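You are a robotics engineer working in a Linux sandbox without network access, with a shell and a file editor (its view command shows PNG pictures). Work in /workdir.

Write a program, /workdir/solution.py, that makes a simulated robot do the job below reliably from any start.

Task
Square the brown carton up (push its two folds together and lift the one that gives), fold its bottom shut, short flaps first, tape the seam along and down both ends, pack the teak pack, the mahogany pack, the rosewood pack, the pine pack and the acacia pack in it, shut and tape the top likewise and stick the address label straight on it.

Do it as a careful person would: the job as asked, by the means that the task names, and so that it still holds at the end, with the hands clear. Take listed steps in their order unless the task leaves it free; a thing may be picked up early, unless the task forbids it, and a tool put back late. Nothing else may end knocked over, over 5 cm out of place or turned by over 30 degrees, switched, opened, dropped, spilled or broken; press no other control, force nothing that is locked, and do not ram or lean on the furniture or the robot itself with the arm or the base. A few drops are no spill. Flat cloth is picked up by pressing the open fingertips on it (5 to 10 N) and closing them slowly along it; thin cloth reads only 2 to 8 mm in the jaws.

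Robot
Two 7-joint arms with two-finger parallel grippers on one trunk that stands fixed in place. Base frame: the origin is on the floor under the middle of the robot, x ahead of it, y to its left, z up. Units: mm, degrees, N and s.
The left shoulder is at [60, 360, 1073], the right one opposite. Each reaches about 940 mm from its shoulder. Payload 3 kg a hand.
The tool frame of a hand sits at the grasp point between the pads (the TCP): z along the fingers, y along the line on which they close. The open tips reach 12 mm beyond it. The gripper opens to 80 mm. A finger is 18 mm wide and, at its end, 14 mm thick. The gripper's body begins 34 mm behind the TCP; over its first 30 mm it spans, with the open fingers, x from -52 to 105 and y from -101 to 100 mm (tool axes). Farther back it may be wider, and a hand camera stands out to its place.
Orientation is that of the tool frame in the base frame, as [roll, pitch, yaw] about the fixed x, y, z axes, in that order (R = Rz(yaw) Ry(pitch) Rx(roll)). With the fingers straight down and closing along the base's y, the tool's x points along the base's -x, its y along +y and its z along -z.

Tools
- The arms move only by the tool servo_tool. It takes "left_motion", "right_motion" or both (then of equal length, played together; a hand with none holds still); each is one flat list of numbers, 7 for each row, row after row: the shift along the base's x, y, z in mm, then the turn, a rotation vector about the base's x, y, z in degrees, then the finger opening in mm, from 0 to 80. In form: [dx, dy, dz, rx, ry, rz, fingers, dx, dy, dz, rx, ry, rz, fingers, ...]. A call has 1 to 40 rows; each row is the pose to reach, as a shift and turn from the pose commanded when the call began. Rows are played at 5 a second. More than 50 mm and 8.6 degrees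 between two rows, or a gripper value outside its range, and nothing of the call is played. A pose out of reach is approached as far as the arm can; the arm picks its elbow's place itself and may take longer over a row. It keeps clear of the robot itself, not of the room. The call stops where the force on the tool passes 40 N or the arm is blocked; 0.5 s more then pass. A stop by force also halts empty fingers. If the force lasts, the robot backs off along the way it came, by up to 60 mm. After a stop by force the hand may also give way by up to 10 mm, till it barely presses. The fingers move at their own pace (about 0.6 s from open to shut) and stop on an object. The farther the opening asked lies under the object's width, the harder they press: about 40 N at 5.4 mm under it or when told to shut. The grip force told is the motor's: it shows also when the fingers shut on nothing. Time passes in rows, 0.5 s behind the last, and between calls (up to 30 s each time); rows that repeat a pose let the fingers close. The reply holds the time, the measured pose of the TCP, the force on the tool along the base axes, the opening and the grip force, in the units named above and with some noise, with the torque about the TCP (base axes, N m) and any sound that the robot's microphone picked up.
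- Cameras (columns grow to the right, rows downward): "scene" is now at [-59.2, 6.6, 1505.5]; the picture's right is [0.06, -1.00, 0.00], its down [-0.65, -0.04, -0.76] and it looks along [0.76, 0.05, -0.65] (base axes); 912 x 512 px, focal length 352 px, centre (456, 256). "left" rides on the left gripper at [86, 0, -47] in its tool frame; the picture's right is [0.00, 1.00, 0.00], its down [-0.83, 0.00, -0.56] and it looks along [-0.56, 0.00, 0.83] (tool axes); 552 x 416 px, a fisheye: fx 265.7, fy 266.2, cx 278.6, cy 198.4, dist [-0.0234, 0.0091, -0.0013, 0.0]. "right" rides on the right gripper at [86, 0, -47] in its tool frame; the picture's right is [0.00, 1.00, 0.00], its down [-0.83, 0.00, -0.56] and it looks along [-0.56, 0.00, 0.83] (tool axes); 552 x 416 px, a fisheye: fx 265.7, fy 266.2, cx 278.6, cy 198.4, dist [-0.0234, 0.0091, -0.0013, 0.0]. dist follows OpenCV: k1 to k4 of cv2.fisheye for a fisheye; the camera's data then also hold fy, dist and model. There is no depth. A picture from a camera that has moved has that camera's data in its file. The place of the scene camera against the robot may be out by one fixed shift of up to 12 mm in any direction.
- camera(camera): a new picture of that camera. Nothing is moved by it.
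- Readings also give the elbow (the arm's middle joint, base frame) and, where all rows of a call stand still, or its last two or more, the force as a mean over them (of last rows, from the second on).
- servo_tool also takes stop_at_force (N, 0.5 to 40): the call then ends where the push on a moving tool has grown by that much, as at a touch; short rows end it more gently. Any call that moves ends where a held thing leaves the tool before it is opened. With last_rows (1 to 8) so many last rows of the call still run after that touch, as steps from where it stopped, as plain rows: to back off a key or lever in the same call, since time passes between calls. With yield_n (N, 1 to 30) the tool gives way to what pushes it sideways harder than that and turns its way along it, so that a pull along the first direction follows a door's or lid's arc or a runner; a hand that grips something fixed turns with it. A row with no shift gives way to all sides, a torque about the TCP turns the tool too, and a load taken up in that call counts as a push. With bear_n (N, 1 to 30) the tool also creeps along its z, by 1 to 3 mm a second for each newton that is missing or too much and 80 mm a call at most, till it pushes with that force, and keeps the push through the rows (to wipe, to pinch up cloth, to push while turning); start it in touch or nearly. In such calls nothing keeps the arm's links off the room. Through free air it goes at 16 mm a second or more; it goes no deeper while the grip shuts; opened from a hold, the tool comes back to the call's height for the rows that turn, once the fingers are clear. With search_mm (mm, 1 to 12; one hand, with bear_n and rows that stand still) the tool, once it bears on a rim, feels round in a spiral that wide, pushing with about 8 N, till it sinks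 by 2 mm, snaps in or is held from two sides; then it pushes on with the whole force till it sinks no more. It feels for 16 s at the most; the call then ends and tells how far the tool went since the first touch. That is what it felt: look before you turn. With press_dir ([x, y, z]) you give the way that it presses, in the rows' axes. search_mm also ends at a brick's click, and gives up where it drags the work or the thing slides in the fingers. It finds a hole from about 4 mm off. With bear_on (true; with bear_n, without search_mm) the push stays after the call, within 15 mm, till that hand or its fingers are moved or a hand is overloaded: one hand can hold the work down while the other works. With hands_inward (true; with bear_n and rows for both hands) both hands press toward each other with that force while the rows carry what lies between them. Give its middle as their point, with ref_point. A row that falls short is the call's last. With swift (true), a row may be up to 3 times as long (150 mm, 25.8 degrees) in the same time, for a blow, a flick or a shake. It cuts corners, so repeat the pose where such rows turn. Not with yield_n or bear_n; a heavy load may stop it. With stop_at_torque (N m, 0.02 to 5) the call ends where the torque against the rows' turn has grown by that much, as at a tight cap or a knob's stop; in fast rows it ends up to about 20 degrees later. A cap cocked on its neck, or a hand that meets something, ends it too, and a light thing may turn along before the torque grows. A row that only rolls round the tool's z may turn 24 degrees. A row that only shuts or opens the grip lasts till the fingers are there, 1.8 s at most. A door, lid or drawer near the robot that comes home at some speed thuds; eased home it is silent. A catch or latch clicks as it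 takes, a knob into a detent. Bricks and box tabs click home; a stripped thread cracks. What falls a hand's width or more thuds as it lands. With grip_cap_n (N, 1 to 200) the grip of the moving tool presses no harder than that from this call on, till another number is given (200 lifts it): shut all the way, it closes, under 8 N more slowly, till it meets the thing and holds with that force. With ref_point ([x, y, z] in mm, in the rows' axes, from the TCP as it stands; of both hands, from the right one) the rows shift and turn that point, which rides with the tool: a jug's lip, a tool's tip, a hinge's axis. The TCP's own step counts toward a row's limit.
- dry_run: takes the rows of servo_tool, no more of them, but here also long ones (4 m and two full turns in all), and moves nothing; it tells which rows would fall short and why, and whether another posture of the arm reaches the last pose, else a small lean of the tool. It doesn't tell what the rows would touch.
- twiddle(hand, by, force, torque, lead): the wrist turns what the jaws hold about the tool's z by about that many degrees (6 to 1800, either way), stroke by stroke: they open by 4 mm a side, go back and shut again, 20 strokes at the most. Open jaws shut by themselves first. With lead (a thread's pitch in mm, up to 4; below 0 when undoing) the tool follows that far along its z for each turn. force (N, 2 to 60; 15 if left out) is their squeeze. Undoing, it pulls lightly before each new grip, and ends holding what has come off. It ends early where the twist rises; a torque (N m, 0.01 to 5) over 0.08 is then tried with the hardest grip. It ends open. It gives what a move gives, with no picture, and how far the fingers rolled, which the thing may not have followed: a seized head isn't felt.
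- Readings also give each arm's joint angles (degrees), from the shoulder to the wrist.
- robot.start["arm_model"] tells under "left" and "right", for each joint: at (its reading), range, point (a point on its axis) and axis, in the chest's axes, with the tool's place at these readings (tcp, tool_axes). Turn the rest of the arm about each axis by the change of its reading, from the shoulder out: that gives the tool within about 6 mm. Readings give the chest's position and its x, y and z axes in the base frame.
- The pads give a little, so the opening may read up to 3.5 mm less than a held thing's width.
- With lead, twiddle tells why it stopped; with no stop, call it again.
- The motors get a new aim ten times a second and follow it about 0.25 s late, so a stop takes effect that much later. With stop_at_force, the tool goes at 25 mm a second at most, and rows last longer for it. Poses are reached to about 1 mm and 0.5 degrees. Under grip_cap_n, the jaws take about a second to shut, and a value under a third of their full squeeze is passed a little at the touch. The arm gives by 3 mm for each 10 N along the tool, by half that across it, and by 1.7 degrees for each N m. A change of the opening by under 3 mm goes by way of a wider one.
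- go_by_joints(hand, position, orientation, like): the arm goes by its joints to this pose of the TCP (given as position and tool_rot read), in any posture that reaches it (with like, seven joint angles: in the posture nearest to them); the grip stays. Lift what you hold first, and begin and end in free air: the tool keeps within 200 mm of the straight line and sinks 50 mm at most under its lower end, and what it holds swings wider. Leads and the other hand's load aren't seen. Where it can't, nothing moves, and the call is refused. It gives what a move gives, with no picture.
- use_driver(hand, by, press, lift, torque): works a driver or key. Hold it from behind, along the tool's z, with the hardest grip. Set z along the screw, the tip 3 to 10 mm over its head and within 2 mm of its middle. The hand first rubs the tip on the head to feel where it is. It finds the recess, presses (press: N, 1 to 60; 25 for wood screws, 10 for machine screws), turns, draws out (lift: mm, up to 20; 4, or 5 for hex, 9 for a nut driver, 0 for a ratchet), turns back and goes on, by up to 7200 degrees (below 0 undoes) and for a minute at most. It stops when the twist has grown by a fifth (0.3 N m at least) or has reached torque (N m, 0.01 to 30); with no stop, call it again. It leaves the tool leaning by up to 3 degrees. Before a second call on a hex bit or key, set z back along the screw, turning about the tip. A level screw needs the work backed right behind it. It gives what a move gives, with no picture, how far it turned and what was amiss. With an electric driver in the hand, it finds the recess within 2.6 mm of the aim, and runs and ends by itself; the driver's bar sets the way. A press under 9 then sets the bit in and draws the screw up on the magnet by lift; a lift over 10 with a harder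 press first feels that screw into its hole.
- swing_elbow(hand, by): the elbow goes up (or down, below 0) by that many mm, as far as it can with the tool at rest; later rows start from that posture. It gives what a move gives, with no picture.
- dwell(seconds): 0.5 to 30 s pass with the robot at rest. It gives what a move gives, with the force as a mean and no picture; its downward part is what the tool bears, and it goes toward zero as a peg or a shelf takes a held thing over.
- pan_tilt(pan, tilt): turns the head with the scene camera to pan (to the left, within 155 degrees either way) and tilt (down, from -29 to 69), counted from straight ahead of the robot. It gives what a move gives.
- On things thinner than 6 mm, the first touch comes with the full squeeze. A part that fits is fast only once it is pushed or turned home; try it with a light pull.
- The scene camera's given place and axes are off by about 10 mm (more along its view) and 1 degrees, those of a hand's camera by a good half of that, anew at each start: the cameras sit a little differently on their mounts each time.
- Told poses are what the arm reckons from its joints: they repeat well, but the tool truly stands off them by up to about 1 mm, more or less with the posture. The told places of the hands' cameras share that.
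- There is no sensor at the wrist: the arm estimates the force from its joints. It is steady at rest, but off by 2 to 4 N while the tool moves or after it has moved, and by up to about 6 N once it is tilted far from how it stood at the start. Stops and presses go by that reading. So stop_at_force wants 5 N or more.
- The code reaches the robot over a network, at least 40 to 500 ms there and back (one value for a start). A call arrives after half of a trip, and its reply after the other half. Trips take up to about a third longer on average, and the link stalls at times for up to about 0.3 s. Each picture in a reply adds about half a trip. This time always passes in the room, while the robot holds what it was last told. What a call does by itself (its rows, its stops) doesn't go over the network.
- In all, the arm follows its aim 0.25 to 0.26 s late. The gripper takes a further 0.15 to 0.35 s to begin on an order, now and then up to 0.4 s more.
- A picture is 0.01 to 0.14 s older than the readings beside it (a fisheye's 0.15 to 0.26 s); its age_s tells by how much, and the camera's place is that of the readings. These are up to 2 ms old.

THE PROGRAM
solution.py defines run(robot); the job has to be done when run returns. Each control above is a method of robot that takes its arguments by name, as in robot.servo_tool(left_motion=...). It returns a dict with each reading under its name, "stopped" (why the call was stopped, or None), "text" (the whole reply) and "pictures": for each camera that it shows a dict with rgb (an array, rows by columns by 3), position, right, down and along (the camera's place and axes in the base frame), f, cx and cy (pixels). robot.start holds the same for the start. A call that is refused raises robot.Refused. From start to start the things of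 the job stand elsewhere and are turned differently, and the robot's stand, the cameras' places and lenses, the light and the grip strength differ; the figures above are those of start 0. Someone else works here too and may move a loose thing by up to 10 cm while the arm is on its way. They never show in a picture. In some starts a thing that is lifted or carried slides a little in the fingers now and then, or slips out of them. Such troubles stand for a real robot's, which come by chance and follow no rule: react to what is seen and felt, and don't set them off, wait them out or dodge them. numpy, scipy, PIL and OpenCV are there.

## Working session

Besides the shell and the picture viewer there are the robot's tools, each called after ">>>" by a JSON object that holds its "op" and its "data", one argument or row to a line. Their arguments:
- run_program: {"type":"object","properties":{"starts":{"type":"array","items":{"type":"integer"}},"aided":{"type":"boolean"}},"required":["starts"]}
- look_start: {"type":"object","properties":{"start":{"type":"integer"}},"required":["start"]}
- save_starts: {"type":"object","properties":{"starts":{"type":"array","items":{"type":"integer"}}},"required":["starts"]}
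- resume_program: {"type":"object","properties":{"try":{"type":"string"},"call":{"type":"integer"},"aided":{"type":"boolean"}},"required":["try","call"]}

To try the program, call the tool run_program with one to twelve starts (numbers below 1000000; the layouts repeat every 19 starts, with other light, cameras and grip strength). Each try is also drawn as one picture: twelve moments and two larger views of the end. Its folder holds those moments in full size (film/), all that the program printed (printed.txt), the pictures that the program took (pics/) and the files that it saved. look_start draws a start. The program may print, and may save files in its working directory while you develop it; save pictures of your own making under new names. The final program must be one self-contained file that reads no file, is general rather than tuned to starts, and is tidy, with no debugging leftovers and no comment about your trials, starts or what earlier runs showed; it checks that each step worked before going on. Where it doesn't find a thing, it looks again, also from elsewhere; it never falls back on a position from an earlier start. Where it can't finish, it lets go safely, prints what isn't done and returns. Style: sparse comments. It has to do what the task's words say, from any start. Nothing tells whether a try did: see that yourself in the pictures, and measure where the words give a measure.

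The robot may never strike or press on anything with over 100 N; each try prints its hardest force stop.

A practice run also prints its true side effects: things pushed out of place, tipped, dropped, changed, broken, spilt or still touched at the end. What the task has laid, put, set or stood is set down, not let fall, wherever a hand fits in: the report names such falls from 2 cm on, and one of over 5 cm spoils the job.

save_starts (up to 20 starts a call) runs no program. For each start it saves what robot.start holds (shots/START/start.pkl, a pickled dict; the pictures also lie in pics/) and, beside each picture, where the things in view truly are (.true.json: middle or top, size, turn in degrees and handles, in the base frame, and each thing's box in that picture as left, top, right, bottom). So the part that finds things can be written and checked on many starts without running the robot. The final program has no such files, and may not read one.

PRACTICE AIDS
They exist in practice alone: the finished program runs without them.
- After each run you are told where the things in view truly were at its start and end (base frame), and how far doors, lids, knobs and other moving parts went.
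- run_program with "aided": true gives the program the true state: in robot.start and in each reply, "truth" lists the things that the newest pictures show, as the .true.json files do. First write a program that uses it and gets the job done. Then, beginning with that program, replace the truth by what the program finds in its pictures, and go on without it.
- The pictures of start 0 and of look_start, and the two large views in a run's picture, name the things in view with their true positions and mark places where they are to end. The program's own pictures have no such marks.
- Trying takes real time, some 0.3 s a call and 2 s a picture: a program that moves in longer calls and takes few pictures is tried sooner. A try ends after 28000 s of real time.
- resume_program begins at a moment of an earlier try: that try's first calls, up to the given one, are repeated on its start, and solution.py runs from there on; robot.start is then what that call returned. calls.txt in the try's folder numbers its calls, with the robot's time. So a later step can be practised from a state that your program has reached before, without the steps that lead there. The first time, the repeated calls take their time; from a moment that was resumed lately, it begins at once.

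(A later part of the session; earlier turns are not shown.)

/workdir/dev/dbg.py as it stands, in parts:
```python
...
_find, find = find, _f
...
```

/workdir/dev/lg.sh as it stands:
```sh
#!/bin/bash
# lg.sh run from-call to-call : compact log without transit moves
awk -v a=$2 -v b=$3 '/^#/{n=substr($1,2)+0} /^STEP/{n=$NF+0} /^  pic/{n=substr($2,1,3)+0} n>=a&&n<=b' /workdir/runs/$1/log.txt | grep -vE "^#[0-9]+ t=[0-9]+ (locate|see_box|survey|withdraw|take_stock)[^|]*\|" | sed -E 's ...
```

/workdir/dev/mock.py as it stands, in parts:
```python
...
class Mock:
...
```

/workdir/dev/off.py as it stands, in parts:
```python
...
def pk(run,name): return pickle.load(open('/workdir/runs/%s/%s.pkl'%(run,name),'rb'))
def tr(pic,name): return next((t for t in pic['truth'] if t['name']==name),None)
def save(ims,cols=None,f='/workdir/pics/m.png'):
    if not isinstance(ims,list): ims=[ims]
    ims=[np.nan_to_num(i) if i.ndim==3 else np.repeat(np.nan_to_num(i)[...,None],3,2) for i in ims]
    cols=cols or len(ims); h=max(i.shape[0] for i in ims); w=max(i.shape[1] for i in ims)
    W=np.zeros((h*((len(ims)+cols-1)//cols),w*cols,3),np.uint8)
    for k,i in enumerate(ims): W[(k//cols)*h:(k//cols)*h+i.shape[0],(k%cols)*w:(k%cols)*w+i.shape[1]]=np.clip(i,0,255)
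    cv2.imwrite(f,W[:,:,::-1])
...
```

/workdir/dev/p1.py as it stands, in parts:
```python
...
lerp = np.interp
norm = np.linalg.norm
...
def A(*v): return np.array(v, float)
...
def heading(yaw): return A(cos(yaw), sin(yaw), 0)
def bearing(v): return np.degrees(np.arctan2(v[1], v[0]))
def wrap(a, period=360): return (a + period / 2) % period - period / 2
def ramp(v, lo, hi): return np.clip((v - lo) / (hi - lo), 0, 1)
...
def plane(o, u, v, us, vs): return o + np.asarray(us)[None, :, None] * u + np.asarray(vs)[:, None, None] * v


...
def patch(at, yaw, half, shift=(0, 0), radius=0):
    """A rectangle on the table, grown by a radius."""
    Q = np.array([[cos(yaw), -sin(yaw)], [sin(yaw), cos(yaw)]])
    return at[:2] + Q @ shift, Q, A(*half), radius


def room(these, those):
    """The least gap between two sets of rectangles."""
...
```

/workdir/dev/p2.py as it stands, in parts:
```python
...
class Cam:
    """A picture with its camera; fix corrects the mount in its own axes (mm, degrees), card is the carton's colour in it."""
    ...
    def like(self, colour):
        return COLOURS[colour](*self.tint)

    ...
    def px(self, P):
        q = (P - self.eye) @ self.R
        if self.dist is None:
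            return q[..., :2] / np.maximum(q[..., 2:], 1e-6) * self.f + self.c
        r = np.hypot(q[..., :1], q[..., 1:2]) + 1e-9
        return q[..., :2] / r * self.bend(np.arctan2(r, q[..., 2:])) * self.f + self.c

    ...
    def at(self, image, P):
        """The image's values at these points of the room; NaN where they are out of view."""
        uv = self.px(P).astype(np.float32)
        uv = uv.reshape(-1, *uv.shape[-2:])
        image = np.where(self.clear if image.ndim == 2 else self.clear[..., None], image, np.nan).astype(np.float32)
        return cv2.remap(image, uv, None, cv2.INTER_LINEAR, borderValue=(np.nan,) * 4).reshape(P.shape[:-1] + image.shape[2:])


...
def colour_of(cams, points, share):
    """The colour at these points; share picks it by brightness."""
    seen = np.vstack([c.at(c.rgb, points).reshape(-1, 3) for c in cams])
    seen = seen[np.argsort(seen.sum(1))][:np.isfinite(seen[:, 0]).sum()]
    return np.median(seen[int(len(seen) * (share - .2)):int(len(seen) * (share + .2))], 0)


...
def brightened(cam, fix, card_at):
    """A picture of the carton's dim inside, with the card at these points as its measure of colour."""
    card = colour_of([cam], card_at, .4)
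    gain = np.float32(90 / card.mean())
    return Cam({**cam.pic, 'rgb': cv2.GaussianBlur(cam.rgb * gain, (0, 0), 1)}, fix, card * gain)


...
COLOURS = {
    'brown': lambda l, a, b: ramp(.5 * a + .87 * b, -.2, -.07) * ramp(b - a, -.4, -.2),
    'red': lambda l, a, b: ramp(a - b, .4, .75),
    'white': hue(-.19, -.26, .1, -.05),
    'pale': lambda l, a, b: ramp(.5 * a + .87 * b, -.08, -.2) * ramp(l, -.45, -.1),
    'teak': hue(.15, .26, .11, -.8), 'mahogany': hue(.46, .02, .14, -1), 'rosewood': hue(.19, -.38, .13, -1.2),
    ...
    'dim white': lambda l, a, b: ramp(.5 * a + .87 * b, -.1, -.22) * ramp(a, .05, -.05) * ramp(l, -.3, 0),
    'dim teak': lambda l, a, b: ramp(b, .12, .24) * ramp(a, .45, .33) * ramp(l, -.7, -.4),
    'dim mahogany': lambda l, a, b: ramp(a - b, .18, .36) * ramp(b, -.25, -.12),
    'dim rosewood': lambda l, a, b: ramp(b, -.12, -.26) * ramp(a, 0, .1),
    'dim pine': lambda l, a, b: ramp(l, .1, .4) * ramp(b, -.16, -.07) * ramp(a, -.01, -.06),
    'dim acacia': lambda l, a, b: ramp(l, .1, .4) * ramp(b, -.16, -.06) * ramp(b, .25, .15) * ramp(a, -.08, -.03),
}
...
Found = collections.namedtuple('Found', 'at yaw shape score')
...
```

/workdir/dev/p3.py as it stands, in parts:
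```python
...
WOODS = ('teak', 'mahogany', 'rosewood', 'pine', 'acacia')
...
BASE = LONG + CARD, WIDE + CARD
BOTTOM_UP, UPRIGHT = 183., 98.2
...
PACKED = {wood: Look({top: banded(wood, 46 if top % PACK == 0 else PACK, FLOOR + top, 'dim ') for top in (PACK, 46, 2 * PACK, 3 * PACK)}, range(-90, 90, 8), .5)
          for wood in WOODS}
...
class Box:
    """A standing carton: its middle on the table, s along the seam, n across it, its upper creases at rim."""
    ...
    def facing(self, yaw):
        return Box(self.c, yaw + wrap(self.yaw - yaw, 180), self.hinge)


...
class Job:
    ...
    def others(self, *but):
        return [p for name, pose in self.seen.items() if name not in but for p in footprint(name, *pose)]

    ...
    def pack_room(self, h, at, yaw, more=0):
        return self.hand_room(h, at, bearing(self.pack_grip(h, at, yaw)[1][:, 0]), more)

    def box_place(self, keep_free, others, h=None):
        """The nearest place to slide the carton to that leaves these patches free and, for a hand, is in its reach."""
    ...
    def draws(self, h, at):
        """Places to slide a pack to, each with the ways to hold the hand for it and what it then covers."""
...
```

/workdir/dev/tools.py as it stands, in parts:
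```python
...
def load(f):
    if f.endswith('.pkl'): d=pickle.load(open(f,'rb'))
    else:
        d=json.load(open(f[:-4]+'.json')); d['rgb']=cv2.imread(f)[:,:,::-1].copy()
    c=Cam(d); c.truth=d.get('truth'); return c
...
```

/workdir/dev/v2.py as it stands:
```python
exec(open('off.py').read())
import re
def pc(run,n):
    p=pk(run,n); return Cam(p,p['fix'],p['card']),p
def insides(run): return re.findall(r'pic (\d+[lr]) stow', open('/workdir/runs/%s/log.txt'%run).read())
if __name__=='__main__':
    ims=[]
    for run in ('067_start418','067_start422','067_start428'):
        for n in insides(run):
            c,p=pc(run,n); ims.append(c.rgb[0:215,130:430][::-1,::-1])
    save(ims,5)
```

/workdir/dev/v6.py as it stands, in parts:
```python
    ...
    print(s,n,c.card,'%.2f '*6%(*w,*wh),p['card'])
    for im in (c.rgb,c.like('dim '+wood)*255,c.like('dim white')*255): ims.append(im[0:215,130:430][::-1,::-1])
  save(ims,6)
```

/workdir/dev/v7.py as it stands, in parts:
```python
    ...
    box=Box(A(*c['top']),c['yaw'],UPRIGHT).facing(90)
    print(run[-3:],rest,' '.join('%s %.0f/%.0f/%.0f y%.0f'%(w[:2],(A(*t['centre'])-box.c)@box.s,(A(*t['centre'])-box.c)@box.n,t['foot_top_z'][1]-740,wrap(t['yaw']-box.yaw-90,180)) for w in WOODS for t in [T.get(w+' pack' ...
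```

```bash
cd /workdir/dev; for a in "453 168 242" "442 199 228" "454 167 200"; do set -- $a; echo "== $1"; ./lg.sh 068_start$1 $2 $3 150 | grep -E "find tape|TROUBLE|!!|_gun:" | grep -v locate | grep -vE "see_gun" | head -24; done; cat > v8.py <<'E'
from v2 import *
ims=[]
for s,lo,hi in ((447,270,302),(444,155,190),(453,170,200),(442,200,226)):
    run='068_start%d'%s; c=[]
    for f in sorted(glob.glob('/workdir/runs/%s/[0-9]*.pkl'%run)):
        n=os.path.basename(f)[:-4]
        if lo<int(n[:-1])<hi:
            cam,p=pc(run,n); red=cam.like('red')*cam.clear; c.append((red.sum(),n,cam))
    for r,n,cam in sorted(c,key=lambda x:-x[0])[:2]: ims.append(cam.rgb[:330][::-1,::-1]); print(s,n,int(r),cam.eye)
save(ims,4); im=cv2.imread('/workdir/pics/m.png'); cv2.imwrite('/workdir/pics/m.png',cv2.resize(im,None,fx=.85,fy=.85))
E
python3 v8.py
```

```text
== 453
TROUBLE Trouble('stopped in row 18 (right hand): the held thing left the tool; the commanded pose is now the measured one')
 find tape gun x1 NONE (first shape: score 0.08 fit 0.00) [863.3 -474.5] 80
 find tape gun x1 NONE (first shape: score 0.06 fit 0.00) [866.3 -330.5] 110
 find tape gun x1 NONE (first shape: score 0.35 fit 0.26) [937 17.3] 90
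 find tape gun x1 NONE (first shape: score 0.30 fit 0.27) [931 8.3] 130
 find tape gun x1 NONE (first shape: score 0.25 fit 0.25) [931 -96.7] -110
 find tape gun/flipped x1 score 0.63 fit 0.63 [941.8 -99.8] -92.2 err [195.8 245.2] -82.2
 !! a pose is out of reach ['right hand out of reach, approached as far as the arm can: row 8 (row 8: the arm is stretched; short by 36.0 mm and 4.0 d
TROUBLE OutOfReach('a pose is out of reach')
 !! a pose is out of reach ['right hand out of reach, approached as far as the arm can: row 1 (row 1: the arm is stretched; short by 9.0 mm and 0.0 de
== 442
 find tape gun x1 NONE (first shape: score 0.11 fit 0.00) [805.8 -125.7] -105
 find tape gun x1 NONE (first shape: score 0.10 fit 0.00) [814.8 -269.7] -80
 find tape gun x1 NONE (first shape: score 0.15 fit 0.10) [865 33.5] -45
 find tape gun x1 NONE (first shape: score 0.45 fit 0.47) [964 48.5] 70
 find tape gun x1 NONE (first shape: score 0.28 fit 0.28) [898 -65.5] -130
 find tape gun/flipped x1 score 0.67 fit 0.77 [958.2 44.5] 72.2 err [272.2 290.5] 69.2
 !! a pose is out of reach ['right hand out of reach, approached as far as the arm can: row 7 (row 7: the arm is stretched; short by 8.0 mm and 2.0 de
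TROUBLE OutOfReach('a pose is out of reach')
 !! a pose is out of reach ['right hand out of reach, approached as far as the arm can: row 1 (row 1: the arm is stretched; short by 12.0 mm and 0.0 d
 !! a pose is out of reach ['right hand out of reach, approached as far as the arm can: row 1 (row 1: the arm is stretched; short by 21.0 mm and 0.0 d
== 454
 !! stopped in row 4 (right hand): the force on the tool passed its limit at 56 N (the readings are from after the stop); the commanded pose is now th
TROUBLE Trouble('stopped in row 4 (right hand): the force on the tool passed its limit at 56 N (the readings are from after the stop); the commanded p
 !! stopped in row 1 (right hand): the force on the tool changed by as much as was asked; the commanded pose now lies on the row's line, as far along 
 find tape gun x1 NONE (first shape: score 0.27 fit 0.22) [792.1 -290.4] -115
 find tape gun/flipped x1 score 0.75 fit 0.47 [804.9 -293.4] -96.9 err [7.9 -1.4] 2.1
 find tape gun x1 NONE (first shape: score 0.27 fit 0.12) [798.9 -245.4] 60
 find tape gun/flipped x1 score 0.82 fit 0.45 [801.3 -300.5] -96.7 err [4.3 -8.5] 2.3
#193 t=392 grip_gun:989 | r [782 -262 950] g[-0.6 -0 -0.4] F[-0 -0 -0] 80.0/0
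#195 t=398 grip_gun:989 | r [827 -228 950] g[-0.8 0.3 0.5] F[-0 -0 -1] 49.9/0
#197 t=401 grip_gun:989 | r [827 -228 803] g[-0.4 0.4 0.1] F[0 -0 -1] 49.9/0
#198 t=403 grip_gun:990 | r [827 -228 758] g[-0.4 0.4 0.4] F[-0 -1 -1] 49.9/0
#199 t=406 grip_gun:991 | r [827 -228 759] g[-0.5 0.6 0.7] F[0 0 -1] 22.0/41
#200 t=409 turn_gun:1011 | r [828 -227 907] g[0.1 0.7 -0.6] F[1 -1 -6] 22.0/41
 !! a pose is out of reach ['right hand out of reach, approached as far as the arm can: row 4 (row 4: the arm is stretched; short by 10.0 mm and 0.0 d
447 280r 1590 [ 547.8 -237.1 1119.6]
447 279l 1265 [ 541.   262.9 1122.3]
444 183r 1265 [ 683.9  -41.4 1122.3]
444 188r 1038 [ 622.9 -299.3 1122.4]
453 192l 938 [ 550.4  221.9 1128.7]
453 181l 908 [ 548.6  219.4 1128.7]
442 223l 1229 [ 599.2  278.8 1127.6]
442 224r 892 [ 606.5 -269.1 1115.7]
```

View /workdir/pics/m.png

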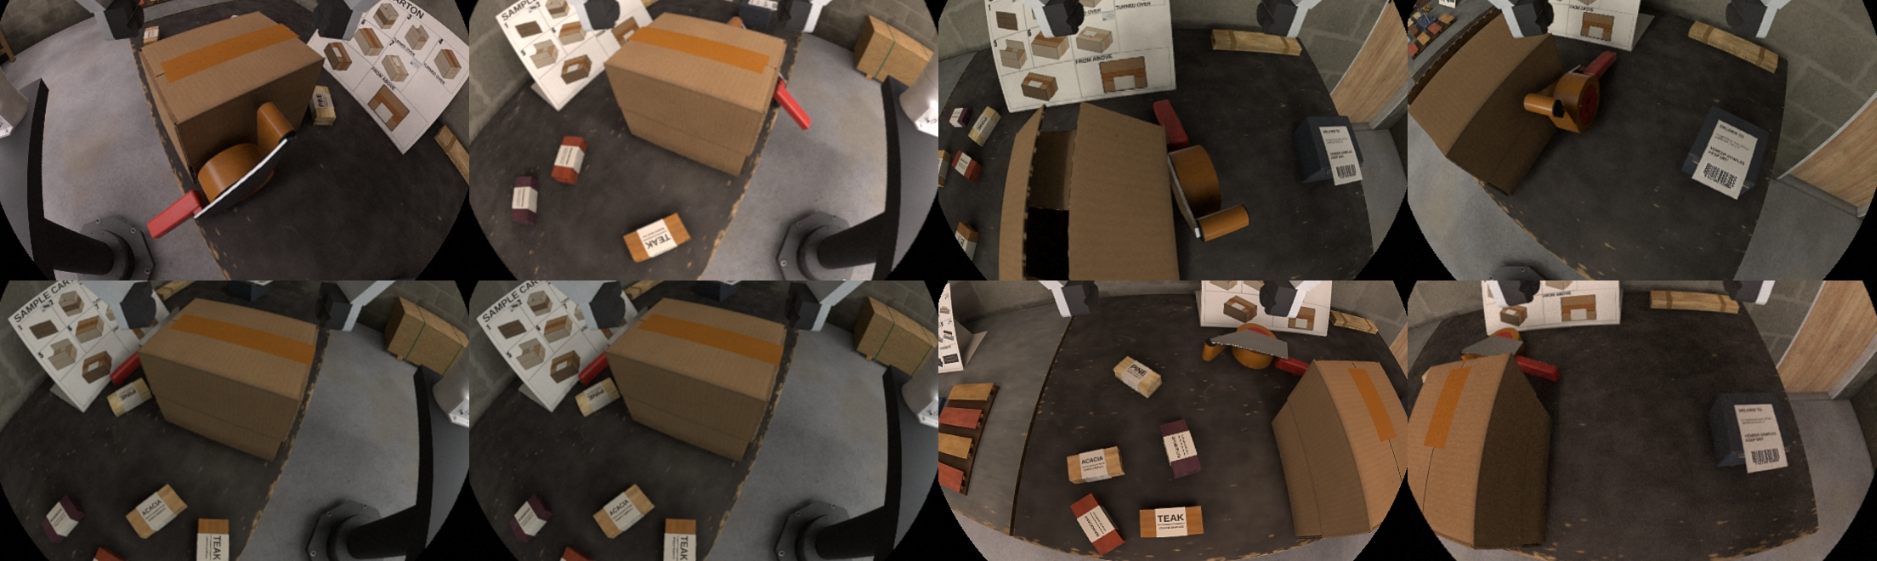

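```bash
cd /workdir/dev; grep -E "^#4(1[2-9]|[2-3][0-9]) |find teak|!!" ../runs/068_start448/log.txt | sed -n '2,40p' | sed -E 's/ q\[[^]]*\]//g; s/ g\[[^]]*\]//g; s/F\[[^]]*\]//g; s/\[ +/[/g; s/ +/ /g; s/\. / /g; s/\.\]/]/g' | cut -c1-130; grep -cE "move_pack|draw_in|topple" ../runs/068_start448/log.txt; grep -E "move_pack|draw_in|topple" ../runs/068_start448/log.txt | tail -3 | cut -c1-100
```

```text
 find teak x6 NONE (first shape: score 0.10 fit 0.22) [893 -123.7] -90
 find teak/lying x1 score 0.76 fit 0.74 [908.4 168.1] 28.5 err [-1.6 -0.9] 0.5
 find teak/lying x1 score 0.84 fit 0.76 [814.7 216.3] 28.9 err [-1.3 -0.7] -0.1
 find teak/lying x1 score 0.84 fit 0.76 [814.6 216.5] 28.9 err [-1.4 -0.5] -0.1
 find teak/lying x1 score 0.88 fit 0.58 [814.6 216.6] 28.8 err [-1.4 -0.4] -0.2
 !! stopped in row 4 (left hand): the held thing left the tool; the commanded pose is now the measured one ['stopped in row 4 (lef
#414 t=735 see_carton:680<see_box:691 | l [586 102 1086] 79.4/0 | r [588 -239 1086] 80.2/0
#420 t=742 arrange:1341<pack:1246 | l [430 470 1099] 79.4/0
#423 t=748 arrange:1343<pack:1246 | r [702 -70 976] 80.2/0
 find teak x1 NONE (first shape: score 0.07 fit 0.00) [651.9 24.3] 86
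#426 t=751 see_pack:1239<pack:1248 | r [703 -69 1030] 80.2/0
#427 t=754 see_pack:1239<pack:1248 | r [429 -470 1100] 80.2/0
#429 t=758 locate:666<see_pack:1240 | l [791 222 1004] 79.4/0
 find teak x1 NONE (first shape: score 0.61 fit 0.33) [769.7 315.7] 38
 find teak x1 NONE (first shape: score 0.60 fit 0.31) [736.7 282.7] -50
#432 t=762 survey:653<locate:668 | l [790 221 1080] 79.4/0 | r [430 -470 1100] 80.2/0
#433 t=764 survey:653<locate:668 | l [685 125 1082] 79.4/0 | r [686 -416 1084] 80.2/0
 find teak/lying x1 score 0.52 fit 0.40 [778.5 321.9] 41.3 err [9.5 9.9] -1.7
 find teak x1 NONE (first shape: score 0.12 fit 0.24) [910 -123.7] -90
 find teak x1 NONE (first shape: score 0.14 fit 0.00) [979 -312.7] -82
 !! a pose is out of reach ['left hand out of reach, approached as far as the arm can: row 3 (row 3: the arm is stretched; short b
#438 t=770 survey:653<locate:668 | l [760 31 1082] 79.4/0 | r [766 -316 1084] 80.2/0
#439 t=771 withdraw:613 | l [760 31 1082] 79.4/0
 find teak x1 NONE (first shape: score 0.08 fit 0.00) [637 -34.6] 62
 find teak x1 NONE (first shape: score 0.62 fit 0.31) [769.7 315.7] 38
 find teak x1 NONE (first shape: score 0.62 fit 0.35) [736.7 282.7] -50
 find teak/lying x1 score 0.52 fit 0.39 [778.5 321.6] 40.8 err [9.5 9.6] -2.2
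 find teak x1 NONE (first shape: score 0.12 fit 0.24) [910 -123.7] -90
 find teak x1 NONE (first shape: score 0.13 fit 0.00) [979 -309.7] -82
 !! a pose is out of reach ['left hand out of reach, approached as far as the arm can: row 3 (row 3: the arm is stretched; short b
 find teak x1 NONE (first shape: score 0.09 fit 0.00) [637.1 -29.1] 70
 find teak x1 NONE (first shape: score 0.62 fit 0.33) [769.7 315.7] 38
 find teak x1 NONE (first shape: score 0.61 fit 0.31) [736.7 282.7] -50
 find teak/lying x1 score 0.52 fit 0.39 [778.5 322.1] 41.1 err [9.5 10.1] -1.9
 find teak x1 NONE (first shape: score 0.11 fit 0.20) [910 -123.7] -90
 find teak x1 NONE (first shape: score 0.15 fit 0.00) [979 -516.7] 78
 !! a pose is out of reach ['left hand out of reach, approached as far as the arm can: row 3 (row 3: the arm is stretched; short b
13
#403 t=715 move_pack:1278<pack:1262 | l [814. 217. 765.] g[-0.1  0.5 -0.3] F[-1. -2.  1.] 66.1/0 q[ 
#404 t=718 move_pack:1279<pack:1262 | l [814. 217. 765.] g[-0.1  0.4 -0.2] F[-1. -1.  1.] 45.6/37 q[
#405 t=719 move_pack:1282<pack:1262 | l [814. 217. 815.] g[-0.1  0.1  0.3] F[-1. -2. -2.] 45.6/37 q[
```

```bash
cd /workdir/dev; cat > v9.py <<'E'
from v2 import *
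def cases():
    for run in sorted(os.path.basename(d) for d in glob.glob('/workdir/runs/06[78]_*')):
        L=open('/workdir/runs/%s/log.txt'%run).read().split('\n'); wood=None; box=None
        for l in L:
            if l.startswith('STEP pack'): wood=l.split("'")[1]
            m=re.match(r'  pic (\d+[lr]) (\w+)',l)
            if not m or not wood: continue
            p=pk(run,m.group(1)); t=tr(p,'brown carton inside')
            if t: box=Box(A(*t['top']),t['yaw'],UPRIGHT).facing(90)
            if m.group(2) in('stow','arrange'): yield run[-3:],m.group(1),wood,p,box
def lit(p,box): return brightened(Cam(p,p['fix']),p['fix'],plane(box.c + Z * 7, box.s, box.n, range(-115, 116, 5), range(-20, 81, 5)))
if __name__=='__main__':
    D={}
    for s,n,wood,p,box in cases():
        c=lit(p,box); tint=np.dstack(c.tint)
        for w in WOODS:
            t=tr(p,w+' pack')
            if not t or t['tilt']%180 or norm((A(*t['centre'])-box.c)[:2])>115: continue
            P=A(*t['centre']); u=heading(wrap(t['yaw'],180))
            if any(o and o['centre'][2]>P[2]+10 and norm((A(*o['centre'])-P)[:2])<40 for o in [tr(p,x+' pack') for x in WOODS]): continue
            for key,us in ((w,[-42,-36,-30]),(w,[30,36,42]),('white',[-20,20])):
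                D.setdefault(key,[]).append(np.nanmedian(c.at(tint,plane(P+Z*14,u,np.cross(Z,u),us,[-15,-5,5,15])).reshape(-1,3),0))
        for key,ss,ns,z in (('floor far',[-50,50],[50,70],7),('floor near',[-50,0,50],[-60,-40],7),('wall',[-60,0,60],[87],70)):
            D.setdefault(key,[]).append(np.nanmedian(c.at(tint,plane(box.c+Z*z,box.s,box.n,ss,ns)).reshape(-1,3),0))
    for k,v in D.items():
        v=np.array(v); v=np.c_[v,v[:,1]-v[:,2]]
        print('%-10s %3d'%(k,len(v)),' | '.join(' '.join('%5.2f'%x for x in np.nanpercentile(v[:,i],[0,5,50,95,100])) for i in range(4)))
E
python3 v9.py
```

```text
teak       214 -0.94 -0.48  0.09  0.46  0.54 |  0.02  0.08  0.15  0.21  0.42 |  0.22  0.25  0.35  0.60  0.76 | -0.52 -0.43 -0.21 -0.11 -0.08
white      252  0.20  0.55  0.94  1.20  1.41 | -0.30 -0.27 -0.19 -0.14 -0.09 | -0.35 -0.32 -0.24 -0.16 -0.13 | -0.11 -0.08  0.06  0.12  0.16
floor far  111  0.02  0.07  0.21  0.52  0.71 | -0.16 -0.13 -0.04 -0.01  0.07 | -0.16 -0.10 -0.04  0.02  0.11 | -0.17 -0.12  0.00  0.04  0.08
floor near 111 -1.39 -1.25 -0.85 -0.60 -0.54 | -0.05 -0.02  0.11  0.16  0.18 |  0.06  0.15  0.21  0.31  0.37 | -0.31 -0.25 -0.11 -0.03  0.03
wall       111  0.05  0.09  0.20  0.43  0.49 | -0.21 -0.16 -0.07 -0.03 -0.01 | -0.13 -0.10 -0.06 -0.01  0.04 | -0.18 -0.13  0.00  0.04  0.10
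mahogany   160 -1.03 -0.97 -0.37 -0.04  0.15 |  0.34  0.44  0.57  0.77  0.90 | -0.31  0.03  0.13  0.25  0.27 |  0.20  0.32  0.44  0.65  0.83
rosewood    60 -1.32 -1.07 -0.47 -0.11 -0.08 |  0.11  0.14  0.26  0.44  0.52 | -0.50 -0.46 -0.38 -0.28 -0.23 |  0.49  0.51  0.62  0.85  0.91
pine        38  0.20  0.23  0.69  0.83  0.84 | -0.13 -0.12 -0.09 -0.06 -0.04 | -0.06 -0.05  0.00  0.10  0.10 | -0.19 -0.18 -0.08 -0.04 -0.04
acacia      32  0.46  0.50  0.68  0.88  0.96 | -0.06 -0.05 -0.00  0.04  0.04 |  0.01  0.01  0.05  0.10  0.11 | -0.13 -0.12 -0.05 -0.00  0.00
```

```bash
cd /workdir/dev; cat > v10.py <<'E'
from v9 import *
import v9,sys
def brightened(cam, fix, strips):
    rows = [np.median(cam.px(strip)[..., 1]) for strip in strips]
    colours = np.array([colour_of([cam], strip, .5) for strip in strips])
    card = np.dstack([lerp(np.arange(len(cam.rgb)), rows, channel)[:, None] for channel in colours.T])
    gain = 90 / card.mean(2, keepdims=True)
    return Cam({**cam.pic, 'rgb': cv2.GaussianBlur(cam.rgb * gain, (0, 0), 1)}, fix, card * gain)
def lit(p,box): return brightened(Cam(p,p['fix']),p['fix'],[plane(box.c + Z * 7, box.s, box.n, range(-115, 116, 3), range(n-5,n+6,2)) for n in (-35,80)])
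if __name__=='__main__':
    src=open('v9.py').read().split("if __name__=='__main__':")[1]; import textwrap; exec(textwrap.dedent(src))
E
python3 v10.py
```

```text
teak       214 -0.51 -0.04  0.36  0.59  0.72 | -0.09  0.03  0.13  0.19  0.34 |  0.10  0.21  0.34  0.54  0.67 | -0.58 -0.41 -0.21 -0.10  0.05
white      252  0.68  0.73  1.13  1.41  1.64 | -0.41 -0.30 -0.22 -0.15 -0.13 | -0.41 -0.37 -0.27 -0.18 -0.12 | -0.19 -0.11  0.07  0.17  0.22
floor far  111 -0.04  0.04  0.27  0.68  0.78 | -0.26 -0.18 -0.04  0.01  0.08 | -0.19 -0.14 -0.02  0.08  0.17 | -0.35 -0.20 -0.01  0.06  0.16
floor near 111 -0.45 -0.33 -0.12  0.02  0.10 | -0.02 -0.01  0.03  0.09  0.11 | -0.06 -0.02  0.05  0.14  0.24 | -0.18 -0.10 -0.02  0.07  0.09
wall       111 -0.09 -0.00  0.18  0.45  0.53 | -0.28 -0.18 -0.05  0.00  0.02 | -0.23 -0.17 -0.02  0.08  0.20 | -0.40 -0.24 -0.02  0.06  0.16
mahogany   160 -0.64 -0.55 -0.32  0.21  0.36 |  0.37  0.41  0.57  0.78  0.89 | -0.26 -0.03  0.14  0.23  0.37 |  0.11  0.24  0.45  0.65  0.83
rosewood    60 -0.58 -0.45 -0.24 -0.07  0.22 |  0.07  0.09  0.25  0.46  0.51 | -0.59 -0.56 -0.40 -0.29 -0.23 |  0.32  0.40  0.66  0.95  1.01
pine        38  0.54  0.58  0.88  1.26  1.29 | -0.21 -0.20 -0.14 -0.07 -0.05 | -0.15 -0.12 -0.03  0.06  0.06 | -0.27 -0.25 -0.09 -0.03  0.00
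acacia      32  0.31  0.37  0.83  1.19  1.36 | -0.10 -0.10 -0.02  0.05  0.07 | -0.10 -0.09 -0.03  0.05  0.14 | -0.08 -0.08  0.00  0.08  0.10
```

```bash
cd /workdir/dev; cat > v11.py <<'E'
from v9 import *
import sys
light=lambda l, a, b: ramp(b + .24 * l, .05, .12) * ramp(l, 0, .3) * ramp(b, .24, .14)
COLOURS.update({
 'dim white': lambda l, a, b: ramp(.5 * a + .87 * b, -.1, -.2) * ramp(a, .05, -.05) * ramp(l, -.1, .2),
 'dim teak': lambda l, a, b: ramp(b + .24 * l, .16, .28) * ramp(a + .14 * l, .42, .3) * ramp(b, .12, .2),
 'dim mahogany': lambda l, a, b: ramp(a + .14 * l, .25, .4) * ramp(b + .24 * l, -.35, -.2),
 'dim rosewood': lambda l, a, b: ramp(b + .24 * l, -.2, -.35),
 'dim pine': light, 'dim acacia': light})
R={}
for k,(s,n,wood,p,box) in enumerate(cases()):
    if k%2!=int(sys.argv[1]): continue
    c=lit(p,box); t=tr(p,wood+' pack'); ins=t and norm((A(*t['centre'])-box.c)[:2])<115
    f=find([c],PACKED[wood]._replace(least=.1),box.c,(70,105))
    if ins:
        e=f and norm((f.at-A(*t['centre']))[:2]); ok=f and e<5 and abs(f.shape+3.5-t['foot_top_z'][1]+740)<8 and f.score>.55
        R.setdefault('present',[]).append(f.score if f else 0)
        if not ok: print(s,n,wood,'present',t['tilt'],t['foot_top_z'],f and (f.shape,round(f.score,2),round(e)))
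    else: R.setdefault('absent',[]).append(f.score if f else 0)
    i=WOODS.index(wood)
    if i<4 and ins:
        f=find([c],PACKED[WOODS[i+1]]._replace(least=.1),box.c,(70,105)); R.setdefault('next '+WOODS[i+1],[]).append(f.score if f else 0)
for k,v in R.items(): print(k,len(v),' '.join('%.2f'%x for x in np.percentile(v,[0,10,50,90,100])))
E
(python3 v11.py 0 > s1.txt 2>&1 &); python3 v11.py 1 > s2.txt 2>&1; sleep 8; cat s1.txt s2.txt
```

```text
438 490l rosewood present 25 [744.0, 810.0] (56.0, 0.82, 6)
present 50 0.77 0.83 0.89 0.96 0.98
next mahogany 13 0.15 0.15 0.16 0.17 0.17
next pine 11 0.00 0.00 0.00 0.24 0.25
next rosewood 9 0.00 0.00 0.16 0.21 0.23
next acacia 8 0.77 0.79 0.92 0.97 0.98
absent 6 0.00 0.00 0.18 0.54 0.89
438 480l rosewood present 22 [744.0, 808.0] (56.0, 0.84, 7)
438 500l rosewood present 32 [744.0, 814.0] (56.0, 0.8, 7)
present 49 0.73 0.80 0.89 0.95 0.98
next rosewood 7 0.00 0.00 0.16 0.21 0.28
next acacia 10 0.73 0.75 0.91 0.93 0.96
next mahogany 13 0.00 0.15 0.16 0.17 0.19
next pine 11 0.00 0.00 0.00 0.18 0.18
absent 6 0.00 0.00 0.00 0.20 0.21
```

```bash
cd /workdir/dev; cat > v12.py <<'E'
from scan2 import *
import glob
st=pickle.load(open(sorted(glob.glob('/workdir/runs/068_start446/state*.pk'))[-1],'rb'))
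j=Job(Mock(9)); j.__dict__.update(st['job']); j.box=Box(*j.box); j.seen={k:Found(*v) for k,v in j.seen.items()}
print(j.box.c,{k:(v.at[:2],round(v.yaw),v.shape) for k,v in j.seen.items()})
at,yaw,*_=j.seen['pine']; h='left'; others=j.others('pine')
print([ (y,round(room([patch(A(675,y,0),90,BASE)],j.others()))) for y in range(-120,-20,20)])
for to,ways in j.draws(h,at):
    then=j.box_place(j.pack_room(h,to,yaw),others,h)
    if then is not None: print(to[:2],then[:2],[ (round(bearing(R[:,0])), j.box_place(cov+[patch(to,yaw,(48,23))],j.others())) for R,cov in ways])
E
python3 v12.py | head -12 | cut -c1-250
```

```text
[677. -41. 740.] {'tape gun': (array([ 770., -242.]), -3, 'lying'), 'label': (array([ 703., -441.]), 14, 'fed'), 'pine': (array([675., 111.]), -3, 'lying'), 'acacia': (array([775., 379.]), 73, 'lying')}
[(-120, -13), (-100, -12), (-80, -11), (-60, -6), (-40, 2)]
[798. 147.] [645. -40.] [(90, None), (180, None)]
[805. 173.] [645. -40.] [(90, None), (180, None)]
[729. 192.] [677. -41.] [(0, None), (90, None), (180, None)]
[811. 199.] [677. -41.] [(90, None), (180, None)]
[779. 206.] [677. -41.] [(90, None), (180, None)]
[735. 216.] [677. -41.] [(0, None), (90, None), (180, None)]
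[760. 195.] [677. -41.] [(90, None), (180, None)]
[675. 231.] [677. -41.] [(0, None), (90, None), (180, None)]
[590. 195.] [677. -41.] [(0, None), (90, None), (180, None)]
```

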